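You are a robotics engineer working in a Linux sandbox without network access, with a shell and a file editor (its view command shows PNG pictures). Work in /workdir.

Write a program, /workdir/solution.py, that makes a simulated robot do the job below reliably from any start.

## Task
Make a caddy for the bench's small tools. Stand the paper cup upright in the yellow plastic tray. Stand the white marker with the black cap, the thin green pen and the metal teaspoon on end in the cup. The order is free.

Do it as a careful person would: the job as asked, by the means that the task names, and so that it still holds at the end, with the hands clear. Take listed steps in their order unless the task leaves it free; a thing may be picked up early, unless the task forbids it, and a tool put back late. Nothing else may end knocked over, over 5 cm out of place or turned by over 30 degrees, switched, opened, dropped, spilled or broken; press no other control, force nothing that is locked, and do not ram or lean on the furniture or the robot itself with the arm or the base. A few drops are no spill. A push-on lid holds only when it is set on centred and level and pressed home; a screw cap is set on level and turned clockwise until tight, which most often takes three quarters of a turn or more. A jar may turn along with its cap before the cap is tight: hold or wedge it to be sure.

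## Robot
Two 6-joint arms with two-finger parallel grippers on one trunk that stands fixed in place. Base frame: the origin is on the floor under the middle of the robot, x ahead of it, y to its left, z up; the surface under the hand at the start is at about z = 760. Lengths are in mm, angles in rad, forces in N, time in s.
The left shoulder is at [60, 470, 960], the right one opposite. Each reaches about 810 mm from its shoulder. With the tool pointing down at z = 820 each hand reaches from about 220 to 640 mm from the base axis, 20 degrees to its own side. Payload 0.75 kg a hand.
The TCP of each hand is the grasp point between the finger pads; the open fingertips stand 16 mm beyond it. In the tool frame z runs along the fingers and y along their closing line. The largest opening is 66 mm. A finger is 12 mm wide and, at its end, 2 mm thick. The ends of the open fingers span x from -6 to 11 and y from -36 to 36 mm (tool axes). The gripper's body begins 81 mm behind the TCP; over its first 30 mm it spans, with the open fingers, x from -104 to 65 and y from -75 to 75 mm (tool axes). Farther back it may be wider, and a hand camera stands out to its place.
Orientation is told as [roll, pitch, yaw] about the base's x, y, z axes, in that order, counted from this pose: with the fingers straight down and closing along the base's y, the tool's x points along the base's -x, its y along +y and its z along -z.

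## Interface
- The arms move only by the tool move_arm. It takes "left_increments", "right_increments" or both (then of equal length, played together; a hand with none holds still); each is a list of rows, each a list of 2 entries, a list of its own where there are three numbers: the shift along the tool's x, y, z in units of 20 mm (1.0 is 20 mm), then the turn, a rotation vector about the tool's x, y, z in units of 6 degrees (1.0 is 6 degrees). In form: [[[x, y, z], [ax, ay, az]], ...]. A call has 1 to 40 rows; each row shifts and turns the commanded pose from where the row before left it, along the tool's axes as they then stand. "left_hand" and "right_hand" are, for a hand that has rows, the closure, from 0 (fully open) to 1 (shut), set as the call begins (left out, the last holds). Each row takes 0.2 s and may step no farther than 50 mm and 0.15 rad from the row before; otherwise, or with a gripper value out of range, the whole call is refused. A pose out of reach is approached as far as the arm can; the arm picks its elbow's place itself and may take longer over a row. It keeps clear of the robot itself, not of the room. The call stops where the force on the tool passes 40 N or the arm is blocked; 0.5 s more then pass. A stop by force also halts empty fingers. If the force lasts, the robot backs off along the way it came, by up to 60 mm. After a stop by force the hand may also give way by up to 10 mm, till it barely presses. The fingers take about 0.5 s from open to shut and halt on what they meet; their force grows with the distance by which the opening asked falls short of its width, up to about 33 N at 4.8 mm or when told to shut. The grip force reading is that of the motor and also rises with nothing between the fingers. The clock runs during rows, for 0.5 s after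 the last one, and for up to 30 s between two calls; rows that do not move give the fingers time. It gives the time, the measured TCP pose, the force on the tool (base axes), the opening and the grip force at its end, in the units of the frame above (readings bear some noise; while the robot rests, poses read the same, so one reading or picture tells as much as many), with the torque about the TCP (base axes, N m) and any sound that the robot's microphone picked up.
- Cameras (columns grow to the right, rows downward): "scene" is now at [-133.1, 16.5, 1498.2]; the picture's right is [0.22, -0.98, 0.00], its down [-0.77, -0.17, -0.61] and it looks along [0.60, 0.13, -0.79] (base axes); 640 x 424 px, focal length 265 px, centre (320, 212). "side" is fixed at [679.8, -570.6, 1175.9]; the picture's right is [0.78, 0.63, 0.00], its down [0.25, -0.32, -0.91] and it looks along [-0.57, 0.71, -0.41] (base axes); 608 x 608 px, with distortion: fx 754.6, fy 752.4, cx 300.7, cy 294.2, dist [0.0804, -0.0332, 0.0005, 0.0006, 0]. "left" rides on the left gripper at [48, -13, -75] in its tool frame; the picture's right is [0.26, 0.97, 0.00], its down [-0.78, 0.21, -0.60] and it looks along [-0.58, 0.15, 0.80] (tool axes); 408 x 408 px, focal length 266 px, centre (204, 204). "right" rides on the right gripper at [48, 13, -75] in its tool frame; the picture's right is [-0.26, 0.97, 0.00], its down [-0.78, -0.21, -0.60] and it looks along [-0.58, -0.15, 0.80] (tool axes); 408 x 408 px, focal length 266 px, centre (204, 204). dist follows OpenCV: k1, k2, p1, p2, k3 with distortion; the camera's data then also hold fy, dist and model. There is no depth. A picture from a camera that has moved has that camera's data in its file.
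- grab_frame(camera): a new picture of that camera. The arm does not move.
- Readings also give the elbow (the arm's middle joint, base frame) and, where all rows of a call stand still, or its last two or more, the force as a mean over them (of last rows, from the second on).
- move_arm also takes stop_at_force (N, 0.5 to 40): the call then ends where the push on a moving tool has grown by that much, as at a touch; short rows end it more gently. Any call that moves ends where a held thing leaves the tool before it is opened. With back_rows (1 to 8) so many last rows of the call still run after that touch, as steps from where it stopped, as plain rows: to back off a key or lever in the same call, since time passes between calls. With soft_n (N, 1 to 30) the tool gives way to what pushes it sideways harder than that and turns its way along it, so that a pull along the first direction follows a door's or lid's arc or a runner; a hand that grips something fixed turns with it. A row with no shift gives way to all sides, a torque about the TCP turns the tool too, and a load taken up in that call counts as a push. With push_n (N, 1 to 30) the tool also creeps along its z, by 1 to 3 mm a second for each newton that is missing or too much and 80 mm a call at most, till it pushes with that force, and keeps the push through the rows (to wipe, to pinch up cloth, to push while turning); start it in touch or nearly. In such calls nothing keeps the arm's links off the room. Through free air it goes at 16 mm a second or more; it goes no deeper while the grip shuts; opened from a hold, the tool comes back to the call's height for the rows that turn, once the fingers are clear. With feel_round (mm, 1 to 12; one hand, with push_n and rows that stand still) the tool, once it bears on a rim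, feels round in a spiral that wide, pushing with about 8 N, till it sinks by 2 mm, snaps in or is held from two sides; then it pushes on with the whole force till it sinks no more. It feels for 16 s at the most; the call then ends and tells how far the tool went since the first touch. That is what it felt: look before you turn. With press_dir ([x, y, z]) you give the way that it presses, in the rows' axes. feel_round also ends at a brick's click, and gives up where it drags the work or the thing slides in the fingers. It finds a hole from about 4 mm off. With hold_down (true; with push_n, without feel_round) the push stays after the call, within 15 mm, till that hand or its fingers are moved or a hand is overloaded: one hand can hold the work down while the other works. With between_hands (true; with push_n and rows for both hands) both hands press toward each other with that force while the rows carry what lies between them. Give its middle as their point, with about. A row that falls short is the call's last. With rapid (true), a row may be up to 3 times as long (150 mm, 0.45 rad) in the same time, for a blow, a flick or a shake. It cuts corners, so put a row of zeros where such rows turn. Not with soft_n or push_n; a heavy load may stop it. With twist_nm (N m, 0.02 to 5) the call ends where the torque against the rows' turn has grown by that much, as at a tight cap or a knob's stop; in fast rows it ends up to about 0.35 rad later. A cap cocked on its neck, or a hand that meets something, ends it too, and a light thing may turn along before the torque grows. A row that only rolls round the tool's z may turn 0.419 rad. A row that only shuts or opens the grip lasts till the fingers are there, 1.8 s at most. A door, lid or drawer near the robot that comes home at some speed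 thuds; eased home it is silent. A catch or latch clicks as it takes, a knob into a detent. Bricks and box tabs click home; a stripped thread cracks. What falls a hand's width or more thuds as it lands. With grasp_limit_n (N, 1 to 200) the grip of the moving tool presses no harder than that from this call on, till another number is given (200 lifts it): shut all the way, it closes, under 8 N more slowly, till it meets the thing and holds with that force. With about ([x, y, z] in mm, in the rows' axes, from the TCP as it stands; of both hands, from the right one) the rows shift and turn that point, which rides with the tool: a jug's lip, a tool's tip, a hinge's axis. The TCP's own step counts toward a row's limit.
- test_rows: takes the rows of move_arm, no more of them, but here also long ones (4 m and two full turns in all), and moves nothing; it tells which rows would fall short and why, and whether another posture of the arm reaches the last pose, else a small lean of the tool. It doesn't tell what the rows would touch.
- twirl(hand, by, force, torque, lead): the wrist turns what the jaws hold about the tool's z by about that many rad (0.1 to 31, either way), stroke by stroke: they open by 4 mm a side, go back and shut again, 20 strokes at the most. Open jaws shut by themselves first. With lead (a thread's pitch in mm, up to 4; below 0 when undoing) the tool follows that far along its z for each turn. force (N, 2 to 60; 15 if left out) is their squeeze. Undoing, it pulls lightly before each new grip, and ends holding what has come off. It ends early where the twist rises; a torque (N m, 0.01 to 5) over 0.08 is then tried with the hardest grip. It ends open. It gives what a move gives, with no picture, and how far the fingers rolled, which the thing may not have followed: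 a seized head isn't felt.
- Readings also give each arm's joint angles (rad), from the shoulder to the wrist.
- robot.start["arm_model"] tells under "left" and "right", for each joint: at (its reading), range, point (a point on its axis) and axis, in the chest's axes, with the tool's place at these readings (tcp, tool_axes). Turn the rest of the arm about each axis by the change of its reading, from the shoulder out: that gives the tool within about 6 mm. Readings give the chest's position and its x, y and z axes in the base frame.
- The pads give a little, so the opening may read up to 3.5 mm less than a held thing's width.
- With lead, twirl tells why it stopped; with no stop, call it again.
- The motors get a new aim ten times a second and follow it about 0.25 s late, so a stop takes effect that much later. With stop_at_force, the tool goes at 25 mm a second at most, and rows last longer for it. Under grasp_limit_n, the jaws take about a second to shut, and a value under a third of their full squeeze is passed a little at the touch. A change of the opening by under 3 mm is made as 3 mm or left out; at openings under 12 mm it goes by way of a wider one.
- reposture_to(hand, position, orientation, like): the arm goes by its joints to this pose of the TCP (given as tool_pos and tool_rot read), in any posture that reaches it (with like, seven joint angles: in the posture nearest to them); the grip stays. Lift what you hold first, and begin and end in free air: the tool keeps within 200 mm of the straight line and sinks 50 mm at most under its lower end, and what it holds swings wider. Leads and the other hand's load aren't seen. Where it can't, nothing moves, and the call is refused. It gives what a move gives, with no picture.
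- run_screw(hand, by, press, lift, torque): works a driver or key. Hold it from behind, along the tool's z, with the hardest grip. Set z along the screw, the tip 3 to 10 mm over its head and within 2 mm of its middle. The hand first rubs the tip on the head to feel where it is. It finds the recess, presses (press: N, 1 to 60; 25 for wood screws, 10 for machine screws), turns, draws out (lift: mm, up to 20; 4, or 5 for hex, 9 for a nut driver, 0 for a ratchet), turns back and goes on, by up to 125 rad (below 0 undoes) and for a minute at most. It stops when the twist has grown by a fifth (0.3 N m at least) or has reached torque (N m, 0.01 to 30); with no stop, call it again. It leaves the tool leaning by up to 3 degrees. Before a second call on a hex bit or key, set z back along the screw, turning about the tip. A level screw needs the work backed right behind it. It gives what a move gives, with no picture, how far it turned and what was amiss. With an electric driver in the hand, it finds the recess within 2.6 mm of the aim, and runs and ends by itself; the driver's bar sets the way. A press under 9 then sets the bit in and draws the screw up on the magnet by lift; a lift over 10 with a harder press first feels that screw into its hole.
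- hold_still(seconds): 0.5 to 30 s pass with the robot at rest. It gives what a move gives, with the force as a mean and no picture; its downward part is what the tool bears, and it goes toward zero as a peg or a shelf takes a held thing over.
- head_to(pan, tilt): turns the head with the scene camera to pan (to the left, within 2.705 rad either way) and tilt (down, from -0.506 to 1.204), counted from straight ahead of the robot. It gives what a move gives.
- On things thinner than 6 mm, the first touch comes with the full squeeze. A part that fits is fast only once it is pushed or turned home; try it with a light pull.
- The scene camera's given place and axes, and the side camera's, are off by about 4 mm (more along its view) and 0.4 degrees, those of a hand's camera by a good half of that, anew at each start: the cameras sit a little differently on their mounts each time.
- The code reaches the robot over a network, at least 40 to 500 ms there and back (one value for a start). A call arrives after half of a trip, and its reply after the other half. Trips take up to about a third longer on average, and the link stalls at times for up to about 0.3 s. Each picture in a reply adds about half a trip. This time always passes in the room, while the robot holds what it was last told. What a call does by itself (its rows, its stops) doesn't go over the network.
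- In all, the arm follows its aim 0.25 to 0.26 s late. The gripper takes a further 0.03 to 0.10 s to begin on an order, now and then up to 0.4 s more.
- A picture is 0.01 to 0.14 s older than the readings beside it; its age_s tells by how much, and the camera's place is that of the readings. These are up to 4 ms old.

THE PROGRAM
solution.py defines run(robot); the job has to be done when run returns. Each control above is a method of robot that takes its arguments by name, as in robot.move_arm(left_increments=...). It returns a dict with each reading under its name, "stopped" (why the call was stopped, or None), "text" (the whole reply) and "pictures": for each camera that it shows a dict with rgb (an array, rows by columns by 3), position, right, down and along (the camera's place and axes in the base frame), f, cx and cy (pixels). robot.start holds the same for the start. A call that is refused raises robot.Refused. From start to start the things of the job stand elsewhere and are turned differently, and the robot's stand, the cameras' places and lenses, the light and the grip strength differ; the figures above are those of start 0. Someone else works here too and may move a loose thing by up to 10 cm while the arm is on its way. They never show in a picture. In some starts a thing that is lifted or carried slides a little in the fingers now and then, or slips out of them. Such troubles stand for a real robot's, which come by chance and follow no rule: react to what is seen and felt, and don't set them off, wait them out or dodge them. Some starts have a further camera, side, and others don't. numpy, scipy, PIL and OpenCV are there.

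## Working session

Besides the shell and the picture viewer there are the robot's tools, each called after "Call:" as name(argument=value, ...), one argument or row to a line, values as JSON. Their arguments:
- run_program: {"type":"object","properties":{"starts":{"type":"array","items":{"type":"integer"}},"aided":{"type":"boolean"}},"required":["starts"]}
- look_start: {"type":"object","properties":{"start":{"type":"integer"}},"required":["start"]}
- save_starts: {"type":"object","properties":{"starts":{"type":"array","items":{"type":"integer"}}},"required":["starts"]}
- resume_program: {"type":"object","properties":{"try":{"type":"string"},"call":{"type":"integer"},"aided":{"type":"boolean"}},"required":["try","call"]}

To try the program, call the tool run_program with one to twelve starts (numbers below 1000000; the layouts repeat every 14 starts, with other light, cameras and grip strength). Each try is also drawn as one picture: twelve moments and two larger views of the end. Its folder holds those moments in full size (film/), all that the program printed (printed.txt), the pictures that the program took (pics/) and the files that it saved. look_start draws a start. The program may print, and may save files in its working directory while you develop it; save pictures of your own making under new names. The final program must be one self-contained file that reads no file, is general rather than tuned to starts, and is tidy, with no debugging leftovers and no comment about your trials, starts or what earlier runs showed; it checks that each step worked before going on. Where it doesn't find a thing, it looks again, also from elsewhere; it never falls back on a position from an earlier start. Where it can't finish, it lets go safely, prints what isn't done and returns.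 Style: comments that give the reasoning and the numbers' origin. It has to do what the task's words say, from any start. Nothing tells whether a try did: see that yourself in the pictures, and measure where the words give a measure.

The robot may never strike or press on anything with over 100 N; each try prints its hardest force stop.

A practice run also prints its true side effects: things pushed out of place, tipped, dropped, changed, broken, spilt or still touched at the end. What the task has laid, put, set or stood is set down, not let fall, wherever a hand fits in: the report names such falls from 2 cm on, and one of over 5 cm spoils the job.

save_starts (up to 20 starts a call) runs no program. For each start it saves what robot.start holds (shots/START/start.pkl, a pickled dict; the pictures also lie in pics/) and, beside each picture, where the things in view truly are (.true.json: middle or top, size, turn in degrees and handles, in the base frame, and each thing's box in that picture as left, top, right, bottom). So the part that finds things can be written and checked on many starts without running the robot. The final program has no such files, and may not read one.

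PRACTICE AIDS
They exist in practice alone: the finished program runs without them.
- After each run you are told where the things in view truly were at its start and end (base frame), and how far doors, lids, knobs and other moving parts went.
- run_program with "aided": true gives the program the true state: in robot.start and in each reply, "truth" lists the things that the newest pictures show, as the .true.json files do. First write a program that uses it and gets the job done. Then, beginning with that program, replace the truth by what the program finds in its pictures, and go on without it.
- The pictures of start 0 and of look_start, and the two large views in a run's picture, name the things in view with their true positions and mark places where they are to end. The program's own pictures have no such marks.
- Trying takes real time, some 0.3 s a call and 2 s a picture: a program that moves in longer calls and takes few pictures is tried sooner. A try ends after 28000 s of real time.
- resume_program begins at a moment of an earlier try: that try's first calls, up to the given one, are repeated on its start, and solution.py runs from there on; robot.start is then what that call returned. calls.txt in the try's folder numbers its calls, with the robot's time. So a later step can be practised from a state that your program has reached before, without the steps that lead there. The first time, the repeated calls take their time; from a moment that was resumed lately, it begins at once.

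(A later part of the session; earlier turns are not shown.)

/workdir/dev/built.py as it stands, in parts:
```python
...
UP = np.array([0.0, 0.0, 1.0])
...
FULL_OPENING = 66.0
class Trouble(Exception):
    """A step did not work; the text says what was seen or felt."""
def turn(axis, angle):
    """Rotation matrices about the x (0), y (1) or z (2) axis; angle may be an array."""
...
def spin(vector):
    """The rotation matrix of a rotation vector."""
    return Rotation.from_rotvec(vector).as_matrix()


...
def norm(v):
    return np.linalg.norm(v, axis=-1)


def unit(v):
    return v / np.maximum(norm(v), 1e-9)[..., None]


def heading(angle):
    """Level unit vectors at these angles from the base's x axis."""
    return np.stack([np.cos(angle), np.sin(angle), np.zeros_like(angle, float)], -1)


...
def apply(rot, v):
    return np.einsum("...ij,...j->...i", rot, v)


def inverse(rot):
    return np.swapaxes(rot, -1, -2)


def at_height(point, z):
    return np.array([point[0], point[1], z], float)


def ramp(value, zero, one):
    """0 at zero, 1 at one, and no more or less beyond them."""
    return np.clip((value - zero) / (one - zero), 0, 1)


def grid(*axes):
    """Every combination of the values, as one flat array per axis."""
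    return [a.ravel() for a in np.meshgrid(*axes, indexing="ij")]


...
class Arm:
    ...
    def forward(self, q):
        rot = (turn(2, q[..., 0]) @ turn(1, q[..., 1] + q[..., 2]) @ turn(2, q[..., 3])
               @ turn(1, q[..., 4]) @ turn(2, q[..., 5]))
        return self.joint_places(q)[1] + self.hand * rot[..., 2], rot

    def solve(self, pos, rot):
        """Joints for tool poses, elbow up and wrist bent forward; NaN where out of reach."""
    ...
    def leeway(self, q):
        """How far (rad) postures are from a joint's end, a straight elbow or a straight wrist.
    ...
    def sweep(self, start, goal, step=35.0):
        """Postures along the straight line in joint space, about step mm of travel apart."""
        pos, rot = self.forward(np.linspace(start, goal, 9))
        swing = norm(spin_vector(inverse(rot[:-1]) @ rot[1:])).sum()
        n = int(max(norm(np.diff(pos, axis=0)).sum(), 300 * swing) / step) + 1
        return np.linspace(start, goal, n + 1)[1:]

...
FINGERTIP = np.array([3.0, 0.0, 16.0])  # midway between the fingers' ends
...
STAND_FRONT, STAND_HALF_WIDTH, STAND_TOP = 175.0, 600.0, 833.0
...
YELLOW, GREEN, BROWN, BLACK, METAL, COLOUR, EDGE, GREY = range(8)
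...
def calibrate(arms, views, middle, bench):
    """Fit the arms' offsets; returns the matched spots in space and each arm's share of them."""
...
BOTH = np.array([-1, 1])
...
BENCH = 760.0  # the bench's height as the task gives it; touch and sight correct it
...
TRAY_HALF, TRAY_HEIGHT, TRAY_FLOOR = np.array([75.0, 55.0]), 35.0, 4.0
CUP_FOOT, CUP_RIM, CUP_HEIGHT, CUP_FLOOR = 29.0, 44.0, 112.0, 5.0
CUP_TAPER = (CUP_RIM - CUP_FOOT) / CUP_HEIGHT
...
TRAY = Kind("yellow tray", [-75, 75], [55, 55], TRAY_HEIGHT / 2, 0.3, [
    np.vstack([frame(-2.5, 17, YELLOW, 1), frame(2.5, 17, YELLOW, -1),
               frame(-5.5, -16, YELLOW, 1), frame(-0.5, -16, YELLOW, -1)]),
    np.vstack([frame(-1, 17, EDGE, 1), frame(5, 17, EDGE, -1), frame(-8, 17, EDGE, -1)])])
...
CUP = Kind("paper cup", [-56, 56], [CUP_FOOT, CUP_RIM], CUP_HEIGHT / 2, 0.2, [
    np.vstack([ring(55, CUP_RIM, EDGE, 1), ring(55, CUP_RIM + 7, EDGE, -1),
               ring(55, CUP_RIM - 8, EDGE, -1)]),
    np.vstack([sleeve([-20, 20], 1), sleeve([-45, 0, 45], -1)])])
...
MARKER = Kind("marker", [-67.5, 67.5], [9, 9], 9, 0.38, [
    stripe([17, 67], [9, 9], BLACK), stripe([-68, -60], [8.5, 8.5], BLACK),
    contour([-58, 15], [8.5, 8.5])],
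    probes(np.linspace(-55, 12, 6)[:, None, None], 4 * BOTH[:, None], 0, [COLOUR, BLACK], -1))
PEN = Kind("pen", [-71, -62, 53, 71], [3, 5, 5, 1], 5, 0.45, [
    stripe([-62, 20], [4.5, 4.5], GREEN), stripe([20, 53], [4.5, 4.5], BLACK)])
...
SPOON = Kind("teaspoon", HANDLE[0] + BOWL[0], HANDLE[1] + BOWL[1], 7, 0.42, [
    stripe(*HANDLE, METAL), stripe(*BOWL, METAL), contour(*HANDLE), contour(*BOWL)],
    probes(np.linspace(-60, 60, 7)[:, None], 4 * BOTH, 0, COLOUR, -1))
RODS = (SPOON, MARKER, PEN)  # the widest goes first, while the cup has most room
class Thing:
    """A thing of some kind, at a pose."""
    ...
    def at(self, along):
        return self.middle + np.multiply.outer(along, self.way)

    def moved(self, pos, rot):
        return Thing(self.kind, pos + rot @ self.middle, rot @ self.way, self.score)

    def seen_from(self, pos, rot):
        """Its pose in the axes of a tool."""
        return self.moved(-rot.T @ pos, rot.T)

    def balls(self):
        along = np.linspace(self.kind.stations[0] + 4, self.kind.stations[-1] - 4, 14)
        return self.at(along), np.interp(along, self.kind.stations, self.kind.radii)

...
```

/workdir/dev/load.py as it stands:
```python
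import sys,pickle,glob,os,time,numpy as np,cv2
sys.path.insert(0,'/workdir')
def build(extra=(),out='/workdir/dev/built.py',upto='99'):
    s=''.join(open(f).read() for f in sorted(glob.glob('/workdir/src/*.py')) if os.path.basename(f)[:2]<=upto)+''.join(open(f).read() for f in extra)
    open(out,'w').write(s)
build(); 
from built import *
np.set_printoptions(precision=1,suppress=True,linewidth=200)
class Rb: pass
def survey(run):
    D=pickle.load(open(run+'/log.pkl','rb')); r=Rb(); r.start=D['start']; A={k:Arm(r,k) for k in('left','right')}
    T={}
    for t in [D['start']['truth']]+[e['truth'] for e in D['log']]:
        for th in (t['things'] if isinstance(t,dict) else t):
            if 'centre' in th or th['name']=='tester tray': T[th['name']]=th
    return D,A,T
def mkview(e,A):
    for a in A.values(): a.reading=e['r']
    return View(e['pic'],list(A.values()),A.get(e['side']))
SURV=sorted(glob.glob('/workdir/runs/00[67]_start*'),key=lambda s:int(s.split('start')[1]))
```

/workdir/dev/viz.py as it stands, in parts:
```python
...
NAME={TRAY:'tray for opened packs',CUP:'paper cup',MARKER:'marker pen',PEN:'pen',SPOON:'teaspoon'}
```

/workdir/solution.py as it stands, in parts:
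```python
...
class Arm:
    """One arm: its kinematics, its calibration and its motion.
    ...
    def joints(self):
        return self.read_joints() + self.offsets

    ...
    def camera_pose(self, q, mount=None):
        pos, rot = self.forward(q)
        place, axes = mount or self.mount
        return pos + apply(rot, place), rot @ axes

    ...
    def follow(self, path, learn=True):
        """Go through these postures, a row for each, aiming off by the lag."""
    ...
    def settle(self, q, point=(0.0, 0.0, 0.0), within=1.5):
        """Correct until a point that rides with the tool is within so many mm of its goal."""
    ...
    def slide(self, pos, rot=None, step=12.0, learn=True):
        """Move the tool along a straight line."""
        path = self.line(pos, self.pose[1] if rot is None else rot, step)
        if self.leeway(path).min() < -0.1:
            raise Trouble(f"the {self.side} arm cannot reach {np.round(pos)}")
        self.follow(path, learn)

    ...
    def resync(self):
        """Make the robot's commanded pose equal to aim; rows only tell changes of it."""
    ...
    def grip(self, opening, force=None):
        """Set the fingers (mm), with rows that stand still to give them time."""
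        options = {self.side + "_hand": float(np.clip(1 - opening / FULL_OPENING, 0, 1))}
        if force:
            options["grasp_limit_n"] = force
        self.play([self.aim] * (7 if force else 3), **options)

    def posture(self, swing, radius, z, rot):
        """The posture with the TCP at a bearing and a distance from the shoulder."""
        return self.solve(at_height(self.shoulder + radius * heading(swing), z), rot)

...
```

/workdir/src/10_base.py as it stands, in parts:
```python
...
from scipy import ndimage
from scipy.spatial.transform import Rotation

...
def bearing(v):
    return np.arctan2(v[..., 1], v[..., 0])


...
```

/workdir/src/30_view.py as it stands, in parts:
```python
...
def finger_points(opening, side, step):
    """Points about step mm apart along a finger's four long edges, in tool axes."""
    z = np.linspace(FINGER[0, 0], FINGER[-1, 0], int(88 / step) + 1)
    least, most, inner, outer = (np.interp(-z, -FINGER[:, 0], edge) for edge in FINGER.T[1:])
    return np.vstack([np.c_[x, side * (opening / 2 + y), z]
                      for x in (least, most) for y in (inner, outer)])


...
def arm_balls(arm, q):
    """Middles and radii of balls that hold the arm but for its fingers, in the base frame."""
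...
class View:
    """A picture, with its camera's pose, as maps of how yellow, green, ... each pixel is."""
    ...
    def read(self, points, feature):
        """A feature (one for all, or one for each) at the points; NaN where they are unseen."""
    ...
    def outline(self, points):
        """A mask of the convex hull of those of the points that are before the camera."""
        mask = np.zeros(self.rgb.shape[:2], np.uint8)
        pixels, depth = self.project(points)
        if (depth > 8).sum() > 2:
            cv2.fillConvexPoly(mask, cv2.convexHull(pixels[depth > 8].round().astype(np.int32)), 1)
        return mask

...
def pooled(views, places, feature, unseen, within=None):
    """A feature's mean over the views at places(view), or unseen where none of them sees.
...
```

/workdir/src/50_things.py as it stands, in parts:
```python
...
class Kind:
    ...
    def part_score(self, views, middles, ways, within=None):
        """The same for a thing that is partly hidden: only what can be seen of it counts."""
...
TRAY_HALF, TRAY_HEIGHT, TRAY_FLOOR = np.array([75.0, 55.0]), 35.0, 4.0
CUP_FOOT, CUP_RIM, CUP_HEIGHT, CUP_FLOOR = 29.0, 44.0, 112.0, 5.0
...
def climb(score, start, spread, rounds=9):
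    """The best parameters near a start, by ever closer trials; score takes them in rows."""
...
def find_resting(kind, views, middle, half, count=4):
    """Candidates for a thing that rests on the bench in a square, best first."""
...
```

```bash
cd /workdir && cat > src/60_plan.py <<'E'


# ---------------------------------------------------------------------------- room to move

class World:
    """What is known to be on the bench."""

    def __init__(self):
        self.things = {}
        self.tall = None  # a search tree of spots on tall things that are no part of the job

    def gap(self, points, radii=0.0, skip=()):
        """The least distance from these balls (the last axis but one) to anything but the bench."""
        gaps = [thing.distance(points) for kind, thing in self.things.items() if kind not in skip]
        gaps.append(np.maximum(points[..., 0] - STAND_FRONT, points[..., 2] - STAND_TOP))
        if self.tall:
            gaps.append(self.tall.query(np.nan_to_num(points), distance_upper_bound=99)[0] - 20)
        return (np.min(gaps, 0) - radii).min(-1)

    def hand_gap(self, arm, q, opening, skip=()):
        """The room round an arm in these postures; the fingers may touch the bench and skip."""
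        middles, radii = arm_balls(arm, q)
        fingers = finger_places(*arm.forward(q), opening)
        # The body passes over low clutter (dishes, a sponge, a cloth) without having to know it.
        over_clutter = (middles[..., 2] - radii).min(-1) - BENCH - 35
        return np.minimum.reduce([self.gap(middles, radii), over_clutter,
                                  self.gap(fingers, skip=skip)])

    def load_gap(self, load, pos, rot, skip=()):
        """The room round a thing that is held (load, in tool axes), with the tool at poses."""
        middles, radii = load.balls()
        return self.gap(pos[..., None, :] + middles @ inverse(rot), radii, (load.kind, *skip))

    def route(self, arm, goal, load=None):
        """Postures that lead to a goal through free air, lifted at the shoulder if need be."""
        start, options = arm.joints, []
        for lift in (0, 0.06, 0.12, 0.2, 0.3, 0.45):
            raised = np.array([start, start, goal, goal]) - np.outer([0, 1, 1, 0], np.eye(6)[1]) * lift
            legs = list(zip(raised, raised[1:])) if lift else [(start, goal)]
            q = np.vstack([start] + [arm.sweep(*leg, 10) for leg in legs])
            pos, rot = arm.forward(q)
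            lowest = finger_places(pos, rot, arm.opening)[..., 2].min(-1)
            gap = self.hand_gap(arm, q, arm.opening, (load.kind,) if load else ())
            if load:
                lowest = np.minimum(lowest, (pos[:, None] + load.balls()[0] @ inverse(rot))[..., 2].min(-1))
                gap = np.minimum(gap, self.load_gap(load, pos, rot))
            gap = np.minimum(gap, lowest - BENCH - 35)
            # Near its two ends a route can have no more room than they have.
            steps = np.arange(len(q))
            wanted = np.minimum(np.minimum(gap[0] - 3 + 2 * steps, gap[-1] - 3 + 2 * steps[::-1]), 22)
            options.append(((gap - wanted).min(), legs))
            if options[-1][0] >= 0:
                break
        shortfall, legs = max(options, key=lambda option: option[0])
        if shortfall < -15:
            raise Trouble(f"no free way for the {arm.side} arm")
        return np.vstack([arm.sweep(*leg) for leg in legs])


def finger_places(pos, rot, opening):
    points = np.vstack([finger_points(opening, side, 11) for side in BOTH])
    return pos[..., None, :] + points @ inverse(rot)


def travel(q, start):
    """The cost of going from posture to posture: the wrist's joints carry least."""
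    return abs(q - start) @ np.array([1.5, 1.5, 1.5, 0.7, 0.7, 0.5])


def strain(arm, q):
    """The cost of postures near the end of the arm's range; infinite past it."""
    room = arm.leeway(q)
    return np.where(room > 0.03, 12 * np.maximum(0.25 - room, 0), np.inf)


def tightness(gap, least, enough):
    """The cost of a narrow gap: 1 for each mm short of enough, infinite under least."""
    return np.where(gap >= least, np.maximum(enough - gap, 0), np.inf)


def cheapest(cost, count):
    """The places of the lowest finite costs."""
    order = np.argsort(np.nan_to_num(cost, nan=np.inf))[:count]
    return order[np.isfinite(cost[order])]


def axes_of(first, second):
    """Rotation matrices with these first two columns."""
    first, second = np.broadcast_arrays(first, second)
    return np.stack([first, second, np.cross(first, second)], -1)


# ---------------------------------------------------------------------------- where to look from

def vantages(world, arm, points, distances, tilts, skip=()):
    """Postures from which the hand camera shows the points, and a cost for each.

    The camera looks down at their middle, which appears over or between the fingers.
    """
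    distance, tilt, side, roll, row = grid(distances, np.radians(tilts), np.arange(8) * np.pi / 4,
                                           np.arange(12) * np.pi / 6, [-0.5, -0.3, -0.1])
    back = heading(side) * np.sin(tilt)[:, None] + UP * np.cos(tilt)[:, None]
    place = points.mean(0) + back * distance[:, None]
    right = unit(np.cross(np.cross(back, heading(roll)), back))
    axes = axes_of(right, np.cross(right, back)) @ turn(0, np.arctan(row))
    rot = axes @ arm.mount[1].T
    q = arm.solve(place - apply(rot, arm.mount[0]), rot)
    cost = strain(arm, q) + 4 * tilt
    keep = np.isfinite(cost) & ((tilt > 0) | (side == 0))
    q, cost, place, axes = q[keep], cost[keep], place[keep], axes[keep]
    local = (points - place[:, None]) @ axes
    pixels = local[..., :2] / local[..., 2:] * arm.window.focal + arm.window.middle
    margin = ndimage.map_coordinates(arm.window.margin, [pixels[..., 1], pixels[..., 0]], order=0)
    sight = points[:, None] + np.linspace(0.08, 0.6, 10)[:, None] * (place[:, None] - points)[..., None, :]
    shown = ramp(margin, 0, 20) * (world.gap(sight, 6, (TRAY, *RODS, *skip)) > 0)
    cost += 30 * (1 - shown.mean(1))
    return q, cost


def free_vantage(world, arm, q, cost):
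    """The cheapest of these postures that has room round it, or None."""
    best = cheapest(cost, 150)
    cost = cost[best] + tightness(world.hand_gap(arm, q[best], FULL_OPENING), 15, 25)
    return q[best[cost.argmin()]] if np.isfinite(cost).any() else None


# ---------------------------------------------------------------------------- the cup's plan

PINCH_DEPTH = 18.0  # of the fingertips under the rim
PINCH_OPENING = 36.0
CUP_LIFT = TRAY_HEIGHT + 15


class Plan:
    """How to take a thing: the arm, its posture there, the opening and the way in."""

    def __init__(self, cost, arm, q, opening, way_in):
        self.cost, self.arm, self.q, self.opening, self.way_in = cost, arm, q, opening, way_in


def cup_settings(world, arm, q, load, spots):
    """Postures that set the held cup upright on one of the spots, and their costs."""
    pos, rot = arm.forward(q)
    cup = load.moved(pos, rot)
    axis = np.cross(cup.way, UP)
    rot = spin(unit(axis) * np.arctan2(norm(axis), cup.way[2])) @ rot
    spot, twist = grid(np.arange(len(spots)), np.radians(np.arange(-120, 121, 15)))
    rots = turn(2, twist) @ rot
    places = spots[spot, :3] + UP * CUP_HEIGHT / 2 - apply(rots, load.middle)
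    down = arm.solve(places, rots)
    # The cup goes there upright along a straight line, so all of that has to be in reach.
    share = np.linspace(0, 1, 9)[:, None]
    line = arm.solve(pos + share[..., None] * (places - pos) + UP * CUP_LIFT,
                     turn(2, share * twist) @ rot)
    jumps = abs(np.diff(line, axis=0)).max((0, 2))
    cost = (spots[spot, 3] + strain(arm, down) + strain(arm, line).max(0) + travel(down, q)
            + np.where(jumps < 0.6, 0, np.inf))
    return down, cost


def cup_plans(world, arm, spots):
    """Ways to take the upright cup by its wall, one finger inside, and set it on a spot.

    It is wider than the fingers open. They lie flat on the sloping wall, so it hangs upright.
    """
    cup = world.things[CUP]
    side, flip, pitch = grid(np.arange(24) * np.pi / 12, BOTH, np.radians([-40, -20, 0, 20, 40]))
    out = heading(side)
    down, normal = -unit(UP + CUP_TAPER * out), unit(out - CUP_TAPER * UP) * flip[:, None]
    rot = axes_of(np.cross(normal, down), normal) @ turn(1, pitch)
    pos = cup.at(CUP_HEIGHT / 2) + out * (CUP_RIM - 1) + down * PINCH_DEPTH - apply(rot, FINGERTIP)
    way_in = down * (PINCH_DEPTH + 30)
    q = arm.solve(pos, rot)
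    cost = (strain(arm, q) + strain(arm, arm.solve(pos - way_in, rot)) + 5 * abs(pitch)
            + 0.5 * travel(q, arm.joints))
    plans = []
    for k in cheapest(cost, 40):
        total = (cost[k] + cup_settings(world, arm, q[k], cup.seen_from(pos[k], rot[k]), spots)[1].min()
                 + tightness(world.hand_gap(arm, q[k], PINCH_OPENING, (CUP,)), 5, 15))
        plans.append(Plan(total, arm, q[k], PINCH_OPENING, way_in[k]))
    return plans


def tray_spots(world):
    """Places (x, y, z, cost) for the cup's foot in the tray: its middle, or near it."""
    tray = world.things[TRAY]
    along = np.array([0, -12, 12, -24, 24])
    return np.c_[tray.at(along) + UP * (TRAY_FLOOR - TRAY_HEIGHT / 2), abs(along) / 6]


# ---------------------------------------------------------------------------- a rod's plan

GRIP_INSET = {MARKER: 15.0, PEN: 20.0, SPOON: 16.0}  # from the end that will be on top
FOOT_GAP = 5.0  # between a rod's foot and the cup's floor as it is let go


def foot_of(load):
    """A held rod's far end, and the way to it."""
    way = load.way * np.sign(load.way @ (load.middle - FINGERTIP))
    return load.middle + way * load.kind.length / 2, way


def cup_slots(world, kind):
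    """Lines along which a rod can go into the cup past those in it: feet, ways, entries, costs."""
    cup = world.things[CUP]
    draws = np.random.default_rng(0).uniform(-1, 1, (2500, 2, 3)) * [1, 1, 0]
    draws = draws[(norm(draws) < 1).all(1)]
    feet = cup.at(CUP_FLOOR + FOOT_GAP - CUP_HEIGHT / 2) + draws[:, 0] * 17
    ways = unit(feet - cup.at(CUP_HEIGHT / 2) - draws[:, 1] * 32)
    # The spoon's bowl is too wide to pass the rim where its handle will be; it comes in steeper.
    entries = unit(ways - UP * (kind is SPOON))
    entries *= (CUP_HEIGHT + 25) / entries[:, 2:]
    middles, radii = Thing(kind, np.zeros(3), UP).balls()
    points = feet[:, None] - ways[:, None] * (kind.length / 2 - middles[:, 2:])
    gap = np.min([world.gap(points + share * entries[:, None], radii, (kind,))
                  for share in np.linspace(0, 1, 10)], 0)
    # Let go, a rod leans on toward the rim; the shorter that way, the softer it comes to rest.
    cost = tightness(gap, -8, 9) + 3 * (1 - norm(draws[:, 1]))
    best = cheapest(cost, 60)
    return feet[best], ways[best], entries[best], cost[best]


def rod_setting(world, arm, q, load, slots):
    """The best way to stand a held rod in a slot: its cost, and the postures above and in it."""
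    feet, ways, entries, costs = slots
    foot, way = foot_of(load)
    slot, twist = grid(np.arange(len(feet)), np.arange(24) * np.pi / 12)
    across = unit(np.cross(ways[slot], heading(twist)))
    rot = axes_of(ways[slot], across) @ axes_of(way, np.array([0, 1.0, 0])).T
    pos = feet[slot] - apply(rot, foot)
    share = np.linspace(0, 1, 4)[:, None, None]
    line = arm.solve(pos - share * entries[slot] * -1, rot)
    cost = (costs[slot] + strain(arm, line).max(0) + travel(line[-1], q) + travel(line[0], line[-1])
            + 3 * np.arccos(-rot[:, 2, 2]))
    best = cheapest(cost, 40)
    opening = 2 * max(load.kind.radii[:2]) + RELEASE_GAP
    cost = cost[best] + 0.5 * tightness(
        world.hand_gap(arm, line[:2, best], opening, (load.kind,)).min(0, initial=99), 0, 10)
    if not np.isfinite(cost).any():
        return np.inf, None, None
    return cost.min(), line[-1, best[cost.argmin()]], line[0, best[cost.argmin()]]


RELEASE_GAP = 12.0


def rod_grasps(world, arm, rod, views):
    """Ways to take a lying rod near one end, the fingertips reaching the bench.

    The spoon is taken by its handle. Tilting the tool along the rod spares tilt over the cup.
    """
    end, flip, tilt, spare = grid([-1] if rod.kind is SPOON else BOTH, BOTH,
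                                  np.radians([0, 15, 30, 45]), [14, 26])
    way = -end[:, None] * rod.way
    down = unit(way * way[:, 2:] - UP)
    z = down * np.cos(tilt)[:, None] + way * np.sin(tilt)[:, None]
    y = np.cross(down, way) * flip[:, None]
    rot = axes_of(np.cross(y, z), y)
    # A tilted fingertip, 10 mm wide, meets the bench with a corner.
    depth = (rod.kind.height - 5 * np.sin(tilt)) / np.cos(tilt)
    pos = (rod.at(end * (rod.kind.length / 2 - GRIP_INSET[rod.kind])) + z * depth[:, None]
           - apply(rot, FINGERTIP))
    opening = 2 * max(rod.kind.radii[:2]) + spare
    line = arm.solve(pos + np.linspace(0, HOVER, 4)[:, None, None] * UP, rot)
    cost = (strain(arm, line).max(0) + 0.5 * travel(line[0], arm.joints) + 4 * tilt
            + (26 - spare) / 8)
    plans = []
    for k in cheapest(cost, 99):
        gap = world.hand_gap(arm, line[:, k], opening[k], (rod.kind,)).min()
        # Low things that are no part of the job show as edges and colour under the fingers.
        under = finger_places(pos[k], rot[k], opening[k] + 12)
        under = under[under[:, 2] < BENCH + 35]
        clutter = pooled(views, lambda view: np.array([under, under]), np.array([[EDGE], [COLOUR]]), 0)
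        plans.append(Plan(cost[k] + 0.7 * tightness(gap, 0, 14) + 10 * clutter.mean(), arm,
                          line[0, k], opening[k], -UP * HOVER))
    return [plan for plan in plans if np.isfinite(plan.cost)]


HOVER = 55.0


def rod_plans(world, arm, rod, views, slots):
    """The grasps, each with the cost of standing the rod in the cup from there."""
    plans = rod_grasps(world, arm, rod, views)
    for plan in plans:
        load = rod.seen_from(*arm.forward(plan.q))
        plan.cost += rod_setting(world, arm, plan.q, load, slots)[0]
    return plans
E
sed -i 's/line = arm.solve(pos - share \* entries\[slot\] \* -1, rot)/line = arm.solve(pos + share * entries[slot], rot)/' src/60_plan.py
cat > dev/t_plan.py <<'E'
from viz import *
class Win: pass
for run in SURV:
    D,A,T=survey(run); t=time.time(); W=World()
    for kind,n in NAME.items():
        W.things[kind]=Thing(kind,np.array(T[n]['centre']),UP if kind is CUP else heading(np.radians(T[n]['yaw']+90*(kind is TRAY))))
    for a in A.values(): a.read_joints=lambda a=a:a.parked
    o=[]
    for a in A.values():
        P=cup_plans(W,a,tray_spots(W)); o.append(f"{a.side[0]} {min([p.cost for p in P]+[np.inf]):4.1f}")
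    W.things[CUP]=Thing(CUP,at_height(W.things[TRAY].middle,764+56),UP)
    V=[mkview(e,A) for e in D['log'] if e['side']=='scene']
    for kind in RODS:
        slots=cup_slots(W,kind); rod=W.things[kind]
        P=[p for a in A.values() for p in rod_plans(W,a,rod,V,slots)]
        if not P or not np.isfinite(min(p.cost for p in P)): o.append(f"| {kind.name} NONE {len(P)}"); continue
        p=min(P,key=lambda p:p.cost); a=p.arm; pos,rot=a.forward(p.q); load=rod.seen_from(pos,rot)
        c,qa,qb=rod_setting(W,a,p.q,load,slots); new=load.moved(*a.forward(qb)); foot,way=foot_of(load)
        o.append(f"| {kind.name[:4]} {a.side[0]} {p.cost:4.1f} slot{slots[3].min():.0f} n{sum(np.isfinite(x.cost) for x in P):2d} t{np.degrees(np.arccos(-rot[2,2])):2.0f} s{np.sign(way[0]):+.0f} o{p.opening:.0f} a{np.degrees(np.arccos(-a.forward(qb)[1][2,2])):3.0f} l{np.degrees(np.arccos(abs(new.way[2]))):2.0f}")
        # settle to rim
        f=a.forward(qb)[0]+a.forward(qb)[1]@foot; cup=W.things[CUP]; h=unit((new.middle-f)*[1,1,0]); f=at_height(cup.middle-h*18,769); top=cup.at(56)+h*(44-max(kind.radii[:2]))
        w=unit(top-f); W.things[kind]=Thing(kind,f+w*kind.length/2,-w)
    print(run[-2:],*o,round(time.time()-t))
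E
cd dev && python t_plan.py
```

```text
t0 l  nan r  nan | teas l 13.1 slot0 n16 t 0 s+1 o35 a 74 l16 | mark l 29.7 slot9 n12 t15 s-1 o32 a 66 l10 | pen l 17.4 slot5 n20 t15 s+1 o36 a 69 l 6 1
t1 l  5.5 r  nan | teas r 16.5 slot0 n14 t15 s-1 o35 a 75 l15 | mark l 22.6 slot9 n24 t15 s-1 o44 a 68 l 7 | pen l 18.6 slot5 n16 t15 s-1 o36 a 78 l 9 1
t2 l  inf r  nan | teas r 11.5 slot0 n12 t15 s+1 o35 a 59 l16 | mark l 22.9 slot9 n24 t15 s+1 o44 a 66 l10 | pen l 19.7 slot5 n32 t15 s-1 o36 a 69 l 6 1
t3 l  7.7 r  nan | teas r 14.3 slot0 n12 t15 s-1 o35 a 66 l15 | mark l 23.0 slot10 n24 t15 s+1 o44 a 67 l 8 | pen l 17.9 slot6 n24 t15 s+1 o36 a 68 l10 1
t4 l  nan r  nan | teas r 11.9 slot0 n 8 t 0 s+1 o35 a 73 l17 | mark l 23.0 slot9 n16 t15 s-1 o44 a 77 l 8 | pen l 15.7 slot3 n20 t15 s+1 o36 a 83 l11 1
t5 l  4.7 r  nan | teas r 14.3 slot0 n12 t15 s-1 o35 a 66 l15 | mark l 23.6 slot10 n24 t15 s+1 o44 a 60 l15 | pen l 18.1 slot5 n16 t15 s+1 o36 a 69 l10 1
t6 l  4.1 r  nan | teas l 19.1 slot0 n12 t 0 s+1 o35 a 75 l16 | mark l 21.6 slot9 n24 t15 s+1 o44 a 68 l 8 | pen l 22.1 slot6 n14 t15 s+1 o36 a 75 l 8 1
t7 l  3.5 r  nan | teas l 11.6 slot0 n 8 t 0 s+1 o35 a 76 l15 | mark l 24.9 slot10 n 8 t15 s+1 o44 a 77 l 8 | pen l 18.8 slot6 n 8 t15 s+1 o36 a 66 l 9 1
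t8 l  5.2 r  nan | teas l 18.7 slot0 n12 t 0 s+1 o35 a 75 l16 | mark l 21.9 slot9 n24 t15 s+1 o44 a 69 l 7 | pen l 19.4 slot6 n21 t15 s+1 o36 a 73 l 8 1
t9 l  6.5 r  nan | teas l 14.7 slot0 n14 t 0 s+1 o35 a 76 l15 | mark l 24.1 slot10 n16 t15 s+1 o44 a 66 l13 | pen l 17.2 slot5 n16 t15 s+1 o36 a 67 l 8 1
10 l  nan r  inf | teas l 12.6 slot0 n12 t15 s-1 o35 a 60 l15 | mark l 22.3 slot9 n12 t15 s-1 o44 a 70 l10 | pen l 17.4 slot5 n24 t15 s-1 o36 a 70 l 8 1
11 l  4.3 r  nan | teas l 11.2 slot0 n20 t15 s-1 o35 a 61 l15 | mark l 25.0 slot10 n16 t15 s-1 o44 a 79 l 8 | pen l 19.5 slot6 n24 t15 s+1 o36 a 81 l 8 1
12 l  4.8 r  nan | teas r 11.3 slot0 n12 t 0 s+1 o35 a 74 l16 | mark l 23.4 slot9 n24 t 0 s+1 o44 a 82 l12 | pen l 20.3 slot5 n12 t15 s+1 o36 a 78 l14 1
13 l  inf r  nan | teas r 12.3 slot0 n12 t15 s-1 o35 a 60 l15 | mark l 24.1 slot9 n18 t15 s-1 o44 a 66 l10 | pen l 17.1 slot5 n20 t15 s+1 o36 a 69 l 6 1
```

```bash
cd /workdir && python - <<'E'
s=open('src/60_plan.py').read()
s=s.replace("return abs(q - start) @ np.array","return np.nan_to_num(abs(q - start)) @ np.array")
s=s.replace('''    pixels = local[..., :2] / local[..., 2:] * arm.window.focal + arm.window.middle
    margin = ndimage.map_coordinates(arm.window.margin, [pixels[..., 1], pixels[..., 0]], order=0)
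''','''    view, window = finger_window(arm)
    pixels = local[..., :2] / local[..., 2:] * view.focal + view.middle
    margin = ndimage.map_coordinates(window, [pixels[..., 1], pixels[..., 0]], order=0)
''')
s=s.replace('''def vantages(''','''@functools.cache
def finger_window(arm):
    """A view of the hand camera, and each pixel's distance from the open fingers or the border."""
    view = View(arm.robot.start["pictures"][arm.side], [], arm)
    pos, rot = arm.forward(view.motors + arm.offsets)
    fingers = sum(view.outline(pos + finger_points(FULL_OPENING, side, 3) @ rot.T) for side in BOTH)
    return view, ndimage.distance_transform_edt(np.pad(fingers[1:-1, 1:-1] == 0, 1))


def vantages(''')
open('src/60_plan.py','w').write(s)
s=open('src/10_base.py').read()
s=s.replace("from scipy.spatial.transform","from scipy.spatial import KDTree\nfrom scipy.spatial.transform")
open('src/10_base.py','w').write(s)
s=open('src/50_things.py').read()
s+='''

def refit(thing, views, spread=4.0):
    """The thing where the views show it near its known place; they may show only a part."""
    def pose(x):
        return thing.middle + x * [1, 1, 0], apply(turn(2, x[..., 2]), thing.way)

    best, score = climb(lambda x: thing.kind.part_score(views, *pose(x)), np.zeros(3),
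                        [spread, spread, spread / 100])
    return Thing(thing.kind, *pose(best), score)


def find_in_cup(rod, views, cup):
    """The best fit of a rod that stands in the cup, with the same end down as this one."""
    def pose(x):
        """From the foot's x and y, the x and y where it passes the rim, and the foot's height."""
        foot = cup.at(CUP_FLOOR + 3 - CUP_HEIGHT / 2) + x[..., [0, 1, 4]]
        up = unit(cup.at(CUP_HEIGHT / 2) + x[..., [2, 3, 4]] * [1, 1, 0] - foot)
        return foot + up * rod.kind.length / 2, up * np.sign(rod.way[2])

    def score(x):
        radius = rod.kind.radii[1]
        outside = (np.maximum(norm(x[..., :2]) + radius - CUP_FOOT - 2, 0)
                   + np.maximum(norm(x[..., 2:4]) + radius - CUP_RIM - 2, 0))
        return (rod.kind.part_score(views, *pose(x), within=cup) - 0.02 * outside
                - 0.004 * abs(x[..., 4]))

    feet, tops = np.arange(-21, 22, 6), np.arange(-40, 41, 4)
    seeds = np.stack(grid(feet, feet, tops, tops, [0]), -1).astype(float)
    seeds = seeds[(norm(seeds[:, :2]) < 25) & (norm(seeds[:, 2:4]) < 42)]
    best, value = max((climb(score, seed, [3, 3, 2, 2, 3]) for seed in
                       seeds[np.argsort(-score(seeds))[:24:4]]), key=lambda fit: fit[1])
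    return Thing(rod.kind, *pose(best), value)
'''
open('src/50_things.py','w').write(s)
E
cat > src/70_job.py <<'E'


# ---------------------------------------------------------------------------- the job

SURVEY_VIEWS = 8


def landmarks(thing):
    """The points that a picture of a thing has to show."""
    if thing.kind is CUP:
        return np.vstack([thing.at(CUP_HEIGHT / 2) + 50 * heading(np.arange(8) * np.pi / 4),
                          thing.middle])
    if thing.kind is TRAY:
        x, y, z = grid(BOTH * TRAY_HALF[0], BOTH * TRAY_HALF[1], [TRAY_HEIGHT / 2])
        return thing.middle + np.c_[x, y, z] @ turn(2, bearing(thing.way)).T
    return thing.at(np.linspace(-80, 80, 5))


class Job:
    def __init__(self, robot):
        self.robot = robot
        self.arms = [Arm(robot, side) for side in ("left", "right")]
        self.world = World()
        self.things = self.world.things
        self.working = None  # the arm that is out of its parking place
        self.views = []  # the latest pictures of the bench
        self.standing = []  # the kinds of rod that are in the cup
        self.cup_seen_by = None

    # -- moving and looking

    def view(self, arm=None):
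        camera = arm.side if arm else "scene"
        return View(self.robot.grab_frame(camera=camera)["pictures"][camera], self.arms, arm)

    def park(self):
        if self.working:
            self.working.follow(self.world.route(self.working, self.working.parked))
            self.working = None

    def go(self, arm, q, load=None):
        """Take an arm to a posture; one arm is out at a time, so they cannot meet."""
        if self.working is not arm:
            self.park()
        self.working = arm
        arm.follow(self.world.route(arm, q, load))

    def open_hand(self, arm):
        if arm.opening < FULL_OPENING - 4:
            arm.grip(FULL_OPENING)

    def look(self, arm, points, distances=(190, 230, 280), near=None, skip=(), apart=None):
        """A picture of the points from above, taken near a posture or apart from a view."""
        q, cost = vantages(self.world, arm, points, distances, [0, 10, 20, 32], skip)
        places = arm.camera_pose(q)[0]
        cost += (norm(places - points.mean(0)) / 40
                 + travel(q, arm.joints if near is None else near))
        if apart:
            cost += 0.3 * np.maximum(60 - norm((places - apart.place)[:, :2]), 0)
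        q = free_vantage(self.world, arm, q, cost)
        if q is None:
            raise Trouble(f"the {arm.side} hand cannot look at {np.round(points.mean(0))}")
        self.go(arm, q)
        self.open_hand(arm)
        return self.view(arm)

    # -- getting to know the bench

    def clear_the_view(self):
        """Draw both hands in and turn them aside, well over the cup's height."""
        for arm in self.arms:
            arm.resync()
            drawn_in = arm.posture(arm.joints[0], 330, arm.shoulder[2] + 80, arm.pose[1])
            arm.follow(np.vstack([arm.sweep(arm.joints, drawn_in), arm.sweep(drawn_in, arm.parked)]))

    def overview(self):
        """Find the things roughly with the head, turning it if the tray is not in view."""
        pan, tilt = self.robot.start["head pan, tilt"]
        for turned in (0, 0.6, -0.6):
            if turned:
                self.robot.head_to(pan=pan + turned, tilt=tilt)
            view = self.view()
            tray = find_resting(TRAY, [view], np.array([550, 0]) @ turn(2, -pan - turned)[:2, :2], 480)[0]
            if tray.score > 0.5 * TRAY.least:
                self.things[TRAY] = tray
                self.take_stock([view], 0.6)
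                return
        raise Trouble("the yellow tray is nowhere to be seen")

    def take_stock(self, views, share):
        """Note each thing that the views show with at least this share of a sure score."""
        for kind in (TRAY, CUP, PEN, MARKER, SPOON):
            found = self.candidates(kind, views, self.things[TRAY].middle, 80 if kind is TRAY else 420)
            if found and found[0].score > share * kind.least:
                self.things[kind] = found[0]

    def candidates(self, kind, views, middle, half):
        """Possible places of a thing, best first, but for those that are another rod's."""
        others = [self.things[other] for other in RODS
                  if other is not kind and other in self.things and kind in RODS]
        return [thing for thing in find_resting(kind, views, middle, half, 6)
                if thing.middle[0] > STAND_FRONT
                and not any(other.score > other.kind.least
                            and np.median(other.distance(thing.balls()[0])) < 4 for other in others)]

    def survey(self, arm):
        """Pictures of the things from postures as unlike as can be, for the calibration."""
        aims = [thing.middle for thing in self.things.values()]
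        options = []
        for aim in aims:
            q, cost = vantages(self.world, arm, aim[None], [270, 340], [0, 15, 30], (CUP,))
            q = q[cost < 5][::3]
            # Until the calibration is done, a hand may be 30 mm from where it is read.
            high = finger_places(*arm.forward(q), FULL_OPENING)[..., 2].min(-1) > BENCH + CUP_HEIGHT + 45
            options.append(q[high & (self.world.hand_gap(arm, q, FULL_OPENING) > 45)])
        options = [q for q in options if len(q)]
        chosen = []
        for q in itertools.islice(itertools.cycle(options), SURVEY_VIEWS):
            unlike = np.min([norm((q - other) * [2, 2, 2, 1, 1.5, 0.4]) for other in chosen], 0) if chosen else -travel(q, arm.joints)
            chosen.append(q[unlike.argmax()])
        views = []
        while chosen:
            self.go(arm, chosen.pop(travel(np.array(chosen), arm.joints).argmin()))
            views.append(self.view(arm))
        return views

    def get_bearings(self):
        self.clear_the_view()
        self.overview()
        self.views = [view for arm in self.arms for view in self.survey(arm)]
        spots, counts = calibrate(self.arms, self.views, self.things[TRAY].middle, BENCH)
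        self.take_stock(self.views, 0.8)
        self.note_tall_things(spots)

    def note_tall_things(self, spots):
        """Keep the matched spots that are high over the bench, in company, and not on the cup."""
        spots = spots[(spots[:, 2] > BENCH + 45) & (spots[:, 0] > STAND_FRONT + 30)]
        for thing in self.things.values():
            spots = spots[norm((spots - thing.middle)[:, :2]) > 110]
        if len(spots):
            spots = spots[KDTree(spots).query_ball_point(spots, 30, return_length=True) >= 8]
        self.world.tall = KDTree(spots) if len(spots) else None

    def locate(self, kind, arm, near=None):
        """Look at a resting thing closely, following it if it has been moved."""
        for _ in range(3):
            known = self.things[kind]
            self.views = [self.look(arm, landmarks(known), near=near, skip=(kind,))]
            found = self.candidates(kind, self.views, known.middle, 130)
            if not found or found[0].score < 0.6 * kind.least:
                break
            self.things[kind] = found[0]
            if norm(found[0].middle - known.middle) < 20:
                if found[0].score > kind.least:
                    return
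                break
        raise Trouble(f"the {kind.name} is not where it was")

    def inspect_cup(self, arm):
        """Look into the cup from two places, and note where it and the rods in it stand."""
        cup = self.things[CUP]
        floor = cup.at(CUP_FLOOR - CUP_HEIGHT / 2) + 20 * heading(np.arange(4) * np.pi / 2)
        points = np.vstack([landmarks(cup), floor])
        views = [self.look(arm, points, (210, 250))]
        views.append(self.look(arm, points, (210, 250), apart=views[0]))
        self.things[CUP] = cup = refit(cup, views, 8)
        self.things[TRAY] = refit(self.things[TRAY], views)
        for kind in self.standing:
            self.things[kind] = find_in_cup(self.things[kind], views, cup)
        self.cup_seen_by = arm

    # -- the cup

    def plan_cup(self, arms):
        plans = [plan for arm in arms for plan in cup_plans(self.world, arm, tray_spots(self.world))]
        return best_of(plans, "the cup cannot be carried to the tray")

    def move_cup(self):
        arm = self.plan_cup(self.arms).arm
        self.locate(TRAY, arm)
        self.locate(CUP, arm, self.plan_cup([arm]).q)
        plan = self.plan_cup([arm])
        pos, rot = arm.forward(plan.q)
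        self.go(arm, arm.solve(pos - plan.way_in, rot))
        self.view(arm)
        arm.grip(plan.opening)
        arm.slide(pos, rot, step=8)
        arm.settle(plan.q)
        load = self.things[CUP].seen_from(*arm.pose)
        arm.grip(0, force=10)
        self.view(arm)
        down, cost = cup_settings(self.world, arm, arm.joints, load, tray_spots(self.world))
        goal, goal_rot = arm.forward(down[cost.argmin()])
        arm.slide(pos + UP * CUP_LIFT, rot, step=8)
        self.view(arm)
        arm.slide(goal + UP * (CUP_LIFT - TRAY_FLOOR), goal_rot)
        self.view(arm)
        arm.slide(goal + UP * 6, goal_rot, step=8)
        arm.slide(goal, goal_rot, step=3)
        self.view(arm)
        self.things[CUP] = load.moved(goal, goal_rot)
        self.things[CUP].way = UP
        arm.grip(20)
        arm.slide(goal + UP * (PINCH_DEPTH + 30), goal_rot, step=8)
        self.inspect_cup(arm)

    # -- the rods

    def plan_rod(self, kind, arms):
        slots = cup_slots(self.world, kind)
        plans = [plan for arm in arms
                 for plan in rod_plans(self.world, arm, self.things[kind], self.views, slots)]
        return best_of(plans, f"the {kind.name} cannot be brought to the cup")

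    def touch_bench(self, arm, pos, rot):
        """Lower the fingertips by 3 mm steps until they stall; that presses with some 5 N."""
        arm.slide(pos + 6 * UP, rot, step=8)
        arm.settle(arm.solve(pos + 6 * UP, rot))
        for height in (3, 0, -3, -6, -9):
            before = arm.pose[0][2]
            arm.slide(pos + height * UP, rot, learn=False)
            if arm.pose[0][2] > max(before - 1.5, pos[2] + height + 2):
                break

    def stand_rod(self, kind):
        plan = self.plan_rod(kind, self.arms)
        arm = plan.arm
        if self.cup_seen_by is not arm:
            self.inspect_cup(arm)
        self.locate(kind, arm, plan.q)
        plan = self.plan_rod(kind, [arm])
        pos, rot = arm.forward(plan.q)
        self.go(arm, arm.solve(pos - plan.way_in, rot))
        self.view(arm)
        arm.grip(plan.opening)
        self.touch_bench(arm, pos, rot)
        now, now_rot = arm.pose
        load = self.things[kind].seen_from(at_height(now, pos[2]), now_rot)
        load.middle[1], load.way = 0, unit(load.way * [1, 0, 1])
        arm.grip(0, force=200)
        self.view(arm)
        arm.slide(now + UP * HOVER, rot, step=8)
        self.view(arm)
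        if arm.opening < 2:
            raise Trouble(f"the {kind.name} is not in the hand")
        cost, above, inside = rod_setting(self.world, arm, arm.joints, load, cup_slots(self.world, kind))
        self.go(arm, above, load)
        arm.settle(above, foot_of(load)[0], 2.5)
        self.view()
        arm.slide(*arm.forward(inside), step=7)
        self.view()
        self.things[kind] = load.moved(*arm.pose)
        arm.grip(arm.opening + RELEASE_GAP)
        pos, rot = arm.pose
        arm.slide(pos - 25 * rot[:, 2] + 15 * UP, rot, step=8)
        arm.slide(pos - 30 * rot[:, 2] + 50 * UP, rot)
        self.standing.append(kind)
        self.inspect_cup(arm)


def best_of(plans, complaint):
    plan = min(plans, key=lambda plan: plan.cost, default=None)
    if plan is None or not np.isfinite(plan.cost):
        raise Trouble(complaint)
    return plan


def run(robot):
    job = Job(robot)
    job.get_bearings()
    job.move_cup()
    for kind in RODS:
        job.stand_rod(kind)
    job.park()
E
cat > dev/harness.py <<'E'


# ======================================================================== dev harness
import pickle, time, traceback
EV = []
def _things(t):
    t = t['things'] if isinstance(t, dict) else t or []
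    return {x['name']: x for x in t if 'centre' in x and x['name'] in ('paper cup', 'marker pen', 'pen', 'teaspoon', 'tray for opened packs')}
class Rec:
    Refused = None
    def __init__(s, r): s.r, s.start, s.Refused, s.n = r, r.start, r.Refused, 0
    def __getattr__(s, name):
        def call(**k):
            out = getattr(s.r, name)(**k); s.n += 1
            EV.append(dict(type=name, n=s.n, args={a: (len(b) if a.endswith('increments') else b) for a, b in k.items()},
                           r={a: b for a, b in out.items() if a not in ('pictures', 'truth', 'text')}, text=out.get('text') if out.get('stopped') or 'sound' in (out.get('text') or '') else None,
                           truth=_things(out.get('truth')), pic=next(iter((out.get('pictures') or {}).values()), None)))
            return out
        return call
def _state(job):
    return dict(things={k.name: (t.middle.copy(), np.array(t.way), float(t.score)) for k, t in job.things.items()},
                cal={a.side: (a.offsets.copy(), a.mount) for a in job.arms}, standing=[k.name for k in job.standing])
def _wrap(name, f):
    def g(self, *a, **k):
        tag = name + ' ' + ' '.join(getattr(x, 'name', None) or getattr(x, 'side', '') for x in a if hasattr(x, 'name') or hasattr(x, 'side'))
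        EV.append(dict(type='in', tag=tag, state=_state(self)))
        try: out = f(self, *a, **k)
        except Trouble as e:
            EV.append(dict(type='trouble', tag=tag, msg=str(e), state=_state(self))); raise
        EV.append(dict(type='out', tag=tag, state=_state(self), ret=dict(out.__dict__, arm=out.arm.side) if isinstance(out, Plan) else (out.middle.copy(), out.way.copy(), out.score) if isinstance(out, Thing) else out if isinstance(out, (bool, np.bool_)) else None))
        return out
    return g
for _n, _f in list(vars(Job).items()):
    if callable(_f) and _n not in ('__init__', 'view', 'go', 'open_hand', 'candidates', 'look', 'park'): setattr(Job, _n, _wrap(_n, _f))
_run = run
def run(robot):
    t0 = time.process_time()
    try: _run(Rec(robot))
    except Exception: print(traceback.format_exc()[-900:])
    finally:
        pickle.dump(dict(start=robot.start, ev=EV), open('log.pkl', 'wb')); print('cpu', round(time.process_time() - t0))
E
cat > dev/mk.sh <<'E'
#!/bin/sh
# mk.sh [final]: build solution.py, with the recording harness unless "final"
cd /workdir; cat src/*.py > solution.py
[ "$1" = final ] || cat dev/harness.py >> solution.py
python -m py_compile solution.py && python -m pyflakes solution.py 2>/dev/null; wc -l solution.py
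E
chmod +x dev/mk.sh; dev/mk.sh; python -c "
import pickle; s=pickle.load(open('shots/0/start.pkl','rb')); print(list(s))"
```

```text
1422 solution.py
['stopped', 'text', 't', 'left_tool_pos', 'left_tool_rot', 'left_contact_force', 'left_moment', 'left_opening', 'left_finger_force', 'left_joint angles', 'left_elbow', 'right_tool_pos', 'right_tool_rot', 'right_contact_force', 'right_moment', 'right_opening', 'right_finger_force', 'right_joint angles', 'right_elbow', 'chest position', 'chest axes', 'head pan, tilt', 'pictures', 'arm_model']
```

Call:
run_program(
  starts=[1],
  aided=true,
)

```text
start 1: the program ran to its end; ended at 185 s after 72 calls; force stops 0; side effects: tester tray was pushed out of place; picture: runs/008_start1/film.png
truly, at the start (base frame, mm): paper cup middle [410.0, 0.0, 816.0], turned 43.0 degrees; tester tray top [398.0, 226.0, 764.0], turned 176.0 degrees; marker pen middle [483.0, 399.0, 769.0], turned -87.0 degrees; paper cup top [410.0, 0.0, 765.0], turned 43.0 degrees; pen middle [352.0, 403.0, 765.0], turned 132.0 degrees; teaspoon middle [291.0, -23.0, 767.0], turned 106.0 degrees; tray for opened packs middle [398.0, 226.0, 777.0], turned 176.0 degrees; tasting dish middle [570.0, 250.0, 775.0], turned -90.0 degrees; sponge middle [570.0, 30.0, 776.0]; stock card middle [570.0, 440.0, 760.0], turned -87.0 degrees; tasting dish middle [570.0, 150.0, 775.0], turned -90.0 degrees; ink pad middle [700.0, 370.0, 768.0], turned -90.0 degrees; microfibre cloth middle [579.0, -199.0, 773.0], its own corners [[589.0, -130.0, 763.0], [658.0, -226.0, 774.0], [585.0, -313.0, 778.0], [465.0, -152.0, 763.0]], 56% lying open; rubber stamp middle [700.0, 505.0, 799.0], turned -90.0 degrees
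truly, at the end (base frame, mm): paper cup middle [457.0, 226.0, 816.0], turned -90.0 degrees; tester tray top [350.0, 261.0, 764.0], turned 173.0 degrees; marker pen middle [483.0, 399.0, 769.0], turned -87.0 degrees; paper cup top [457.0, 226.0, 765.0], turned -90.0 degrees; pen middle [352.0, 403.0, 765.0], turned 132.0 degrees; teaspoon middle [291.0, -23.0, 767.0], turned 106.0 degrees; stock card middle [570.0, 440.0, 760.0], turned -87.0 degrees; tray for opened packs middle [350.0, 261.0, 777.0], turned 173.0 degrees
truly, parts that move: relish carton front flap turns from 0 (shut) to 150 (open) degrees: -0 at the start, -0 to -0 on the way, -0 at the end; clear key slides from 0 (shut) to 3 (open) mm: -0 at the start, -0 to -0 on the way, -0 at the end; print key slides from 0 (shut) to 3 (open) mm: -0 at the start, -0 to -0 on the way, -0 at the end
Traceback (most recent call last):
  File "solution.py", line 1419, in run
    try: _run(Rec(robot))
         ~~~~^^^^^^^^^^^^
  File "solution.py", line 1380, in run
    job.stand_rod(kind)
    ~~~~~~~~~~~~~^^^^^^
  File "solution.py", line 1408, in g
    try: out = f(self, *a, **k)
               ~^^^^^^^^^^^^^^^
  File "solution.py", line 1337, in stand_rod
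    self.locate(kind, arm, plan.q)
    ~~~~~~~~~~~^^^^^^^^^^^^^^^^^^^
  File "solution.py", line 1408, in g
    try: out = f(self, *a, **k)
               ~^^^^^^^^^^^^^^^
  File "solution.py", line 1264, in locate
    raise Trouble(f"the {kind.name} is not where it was")
<run_path>.Trouble: the teaspoon is not where it was

cpu 20
```

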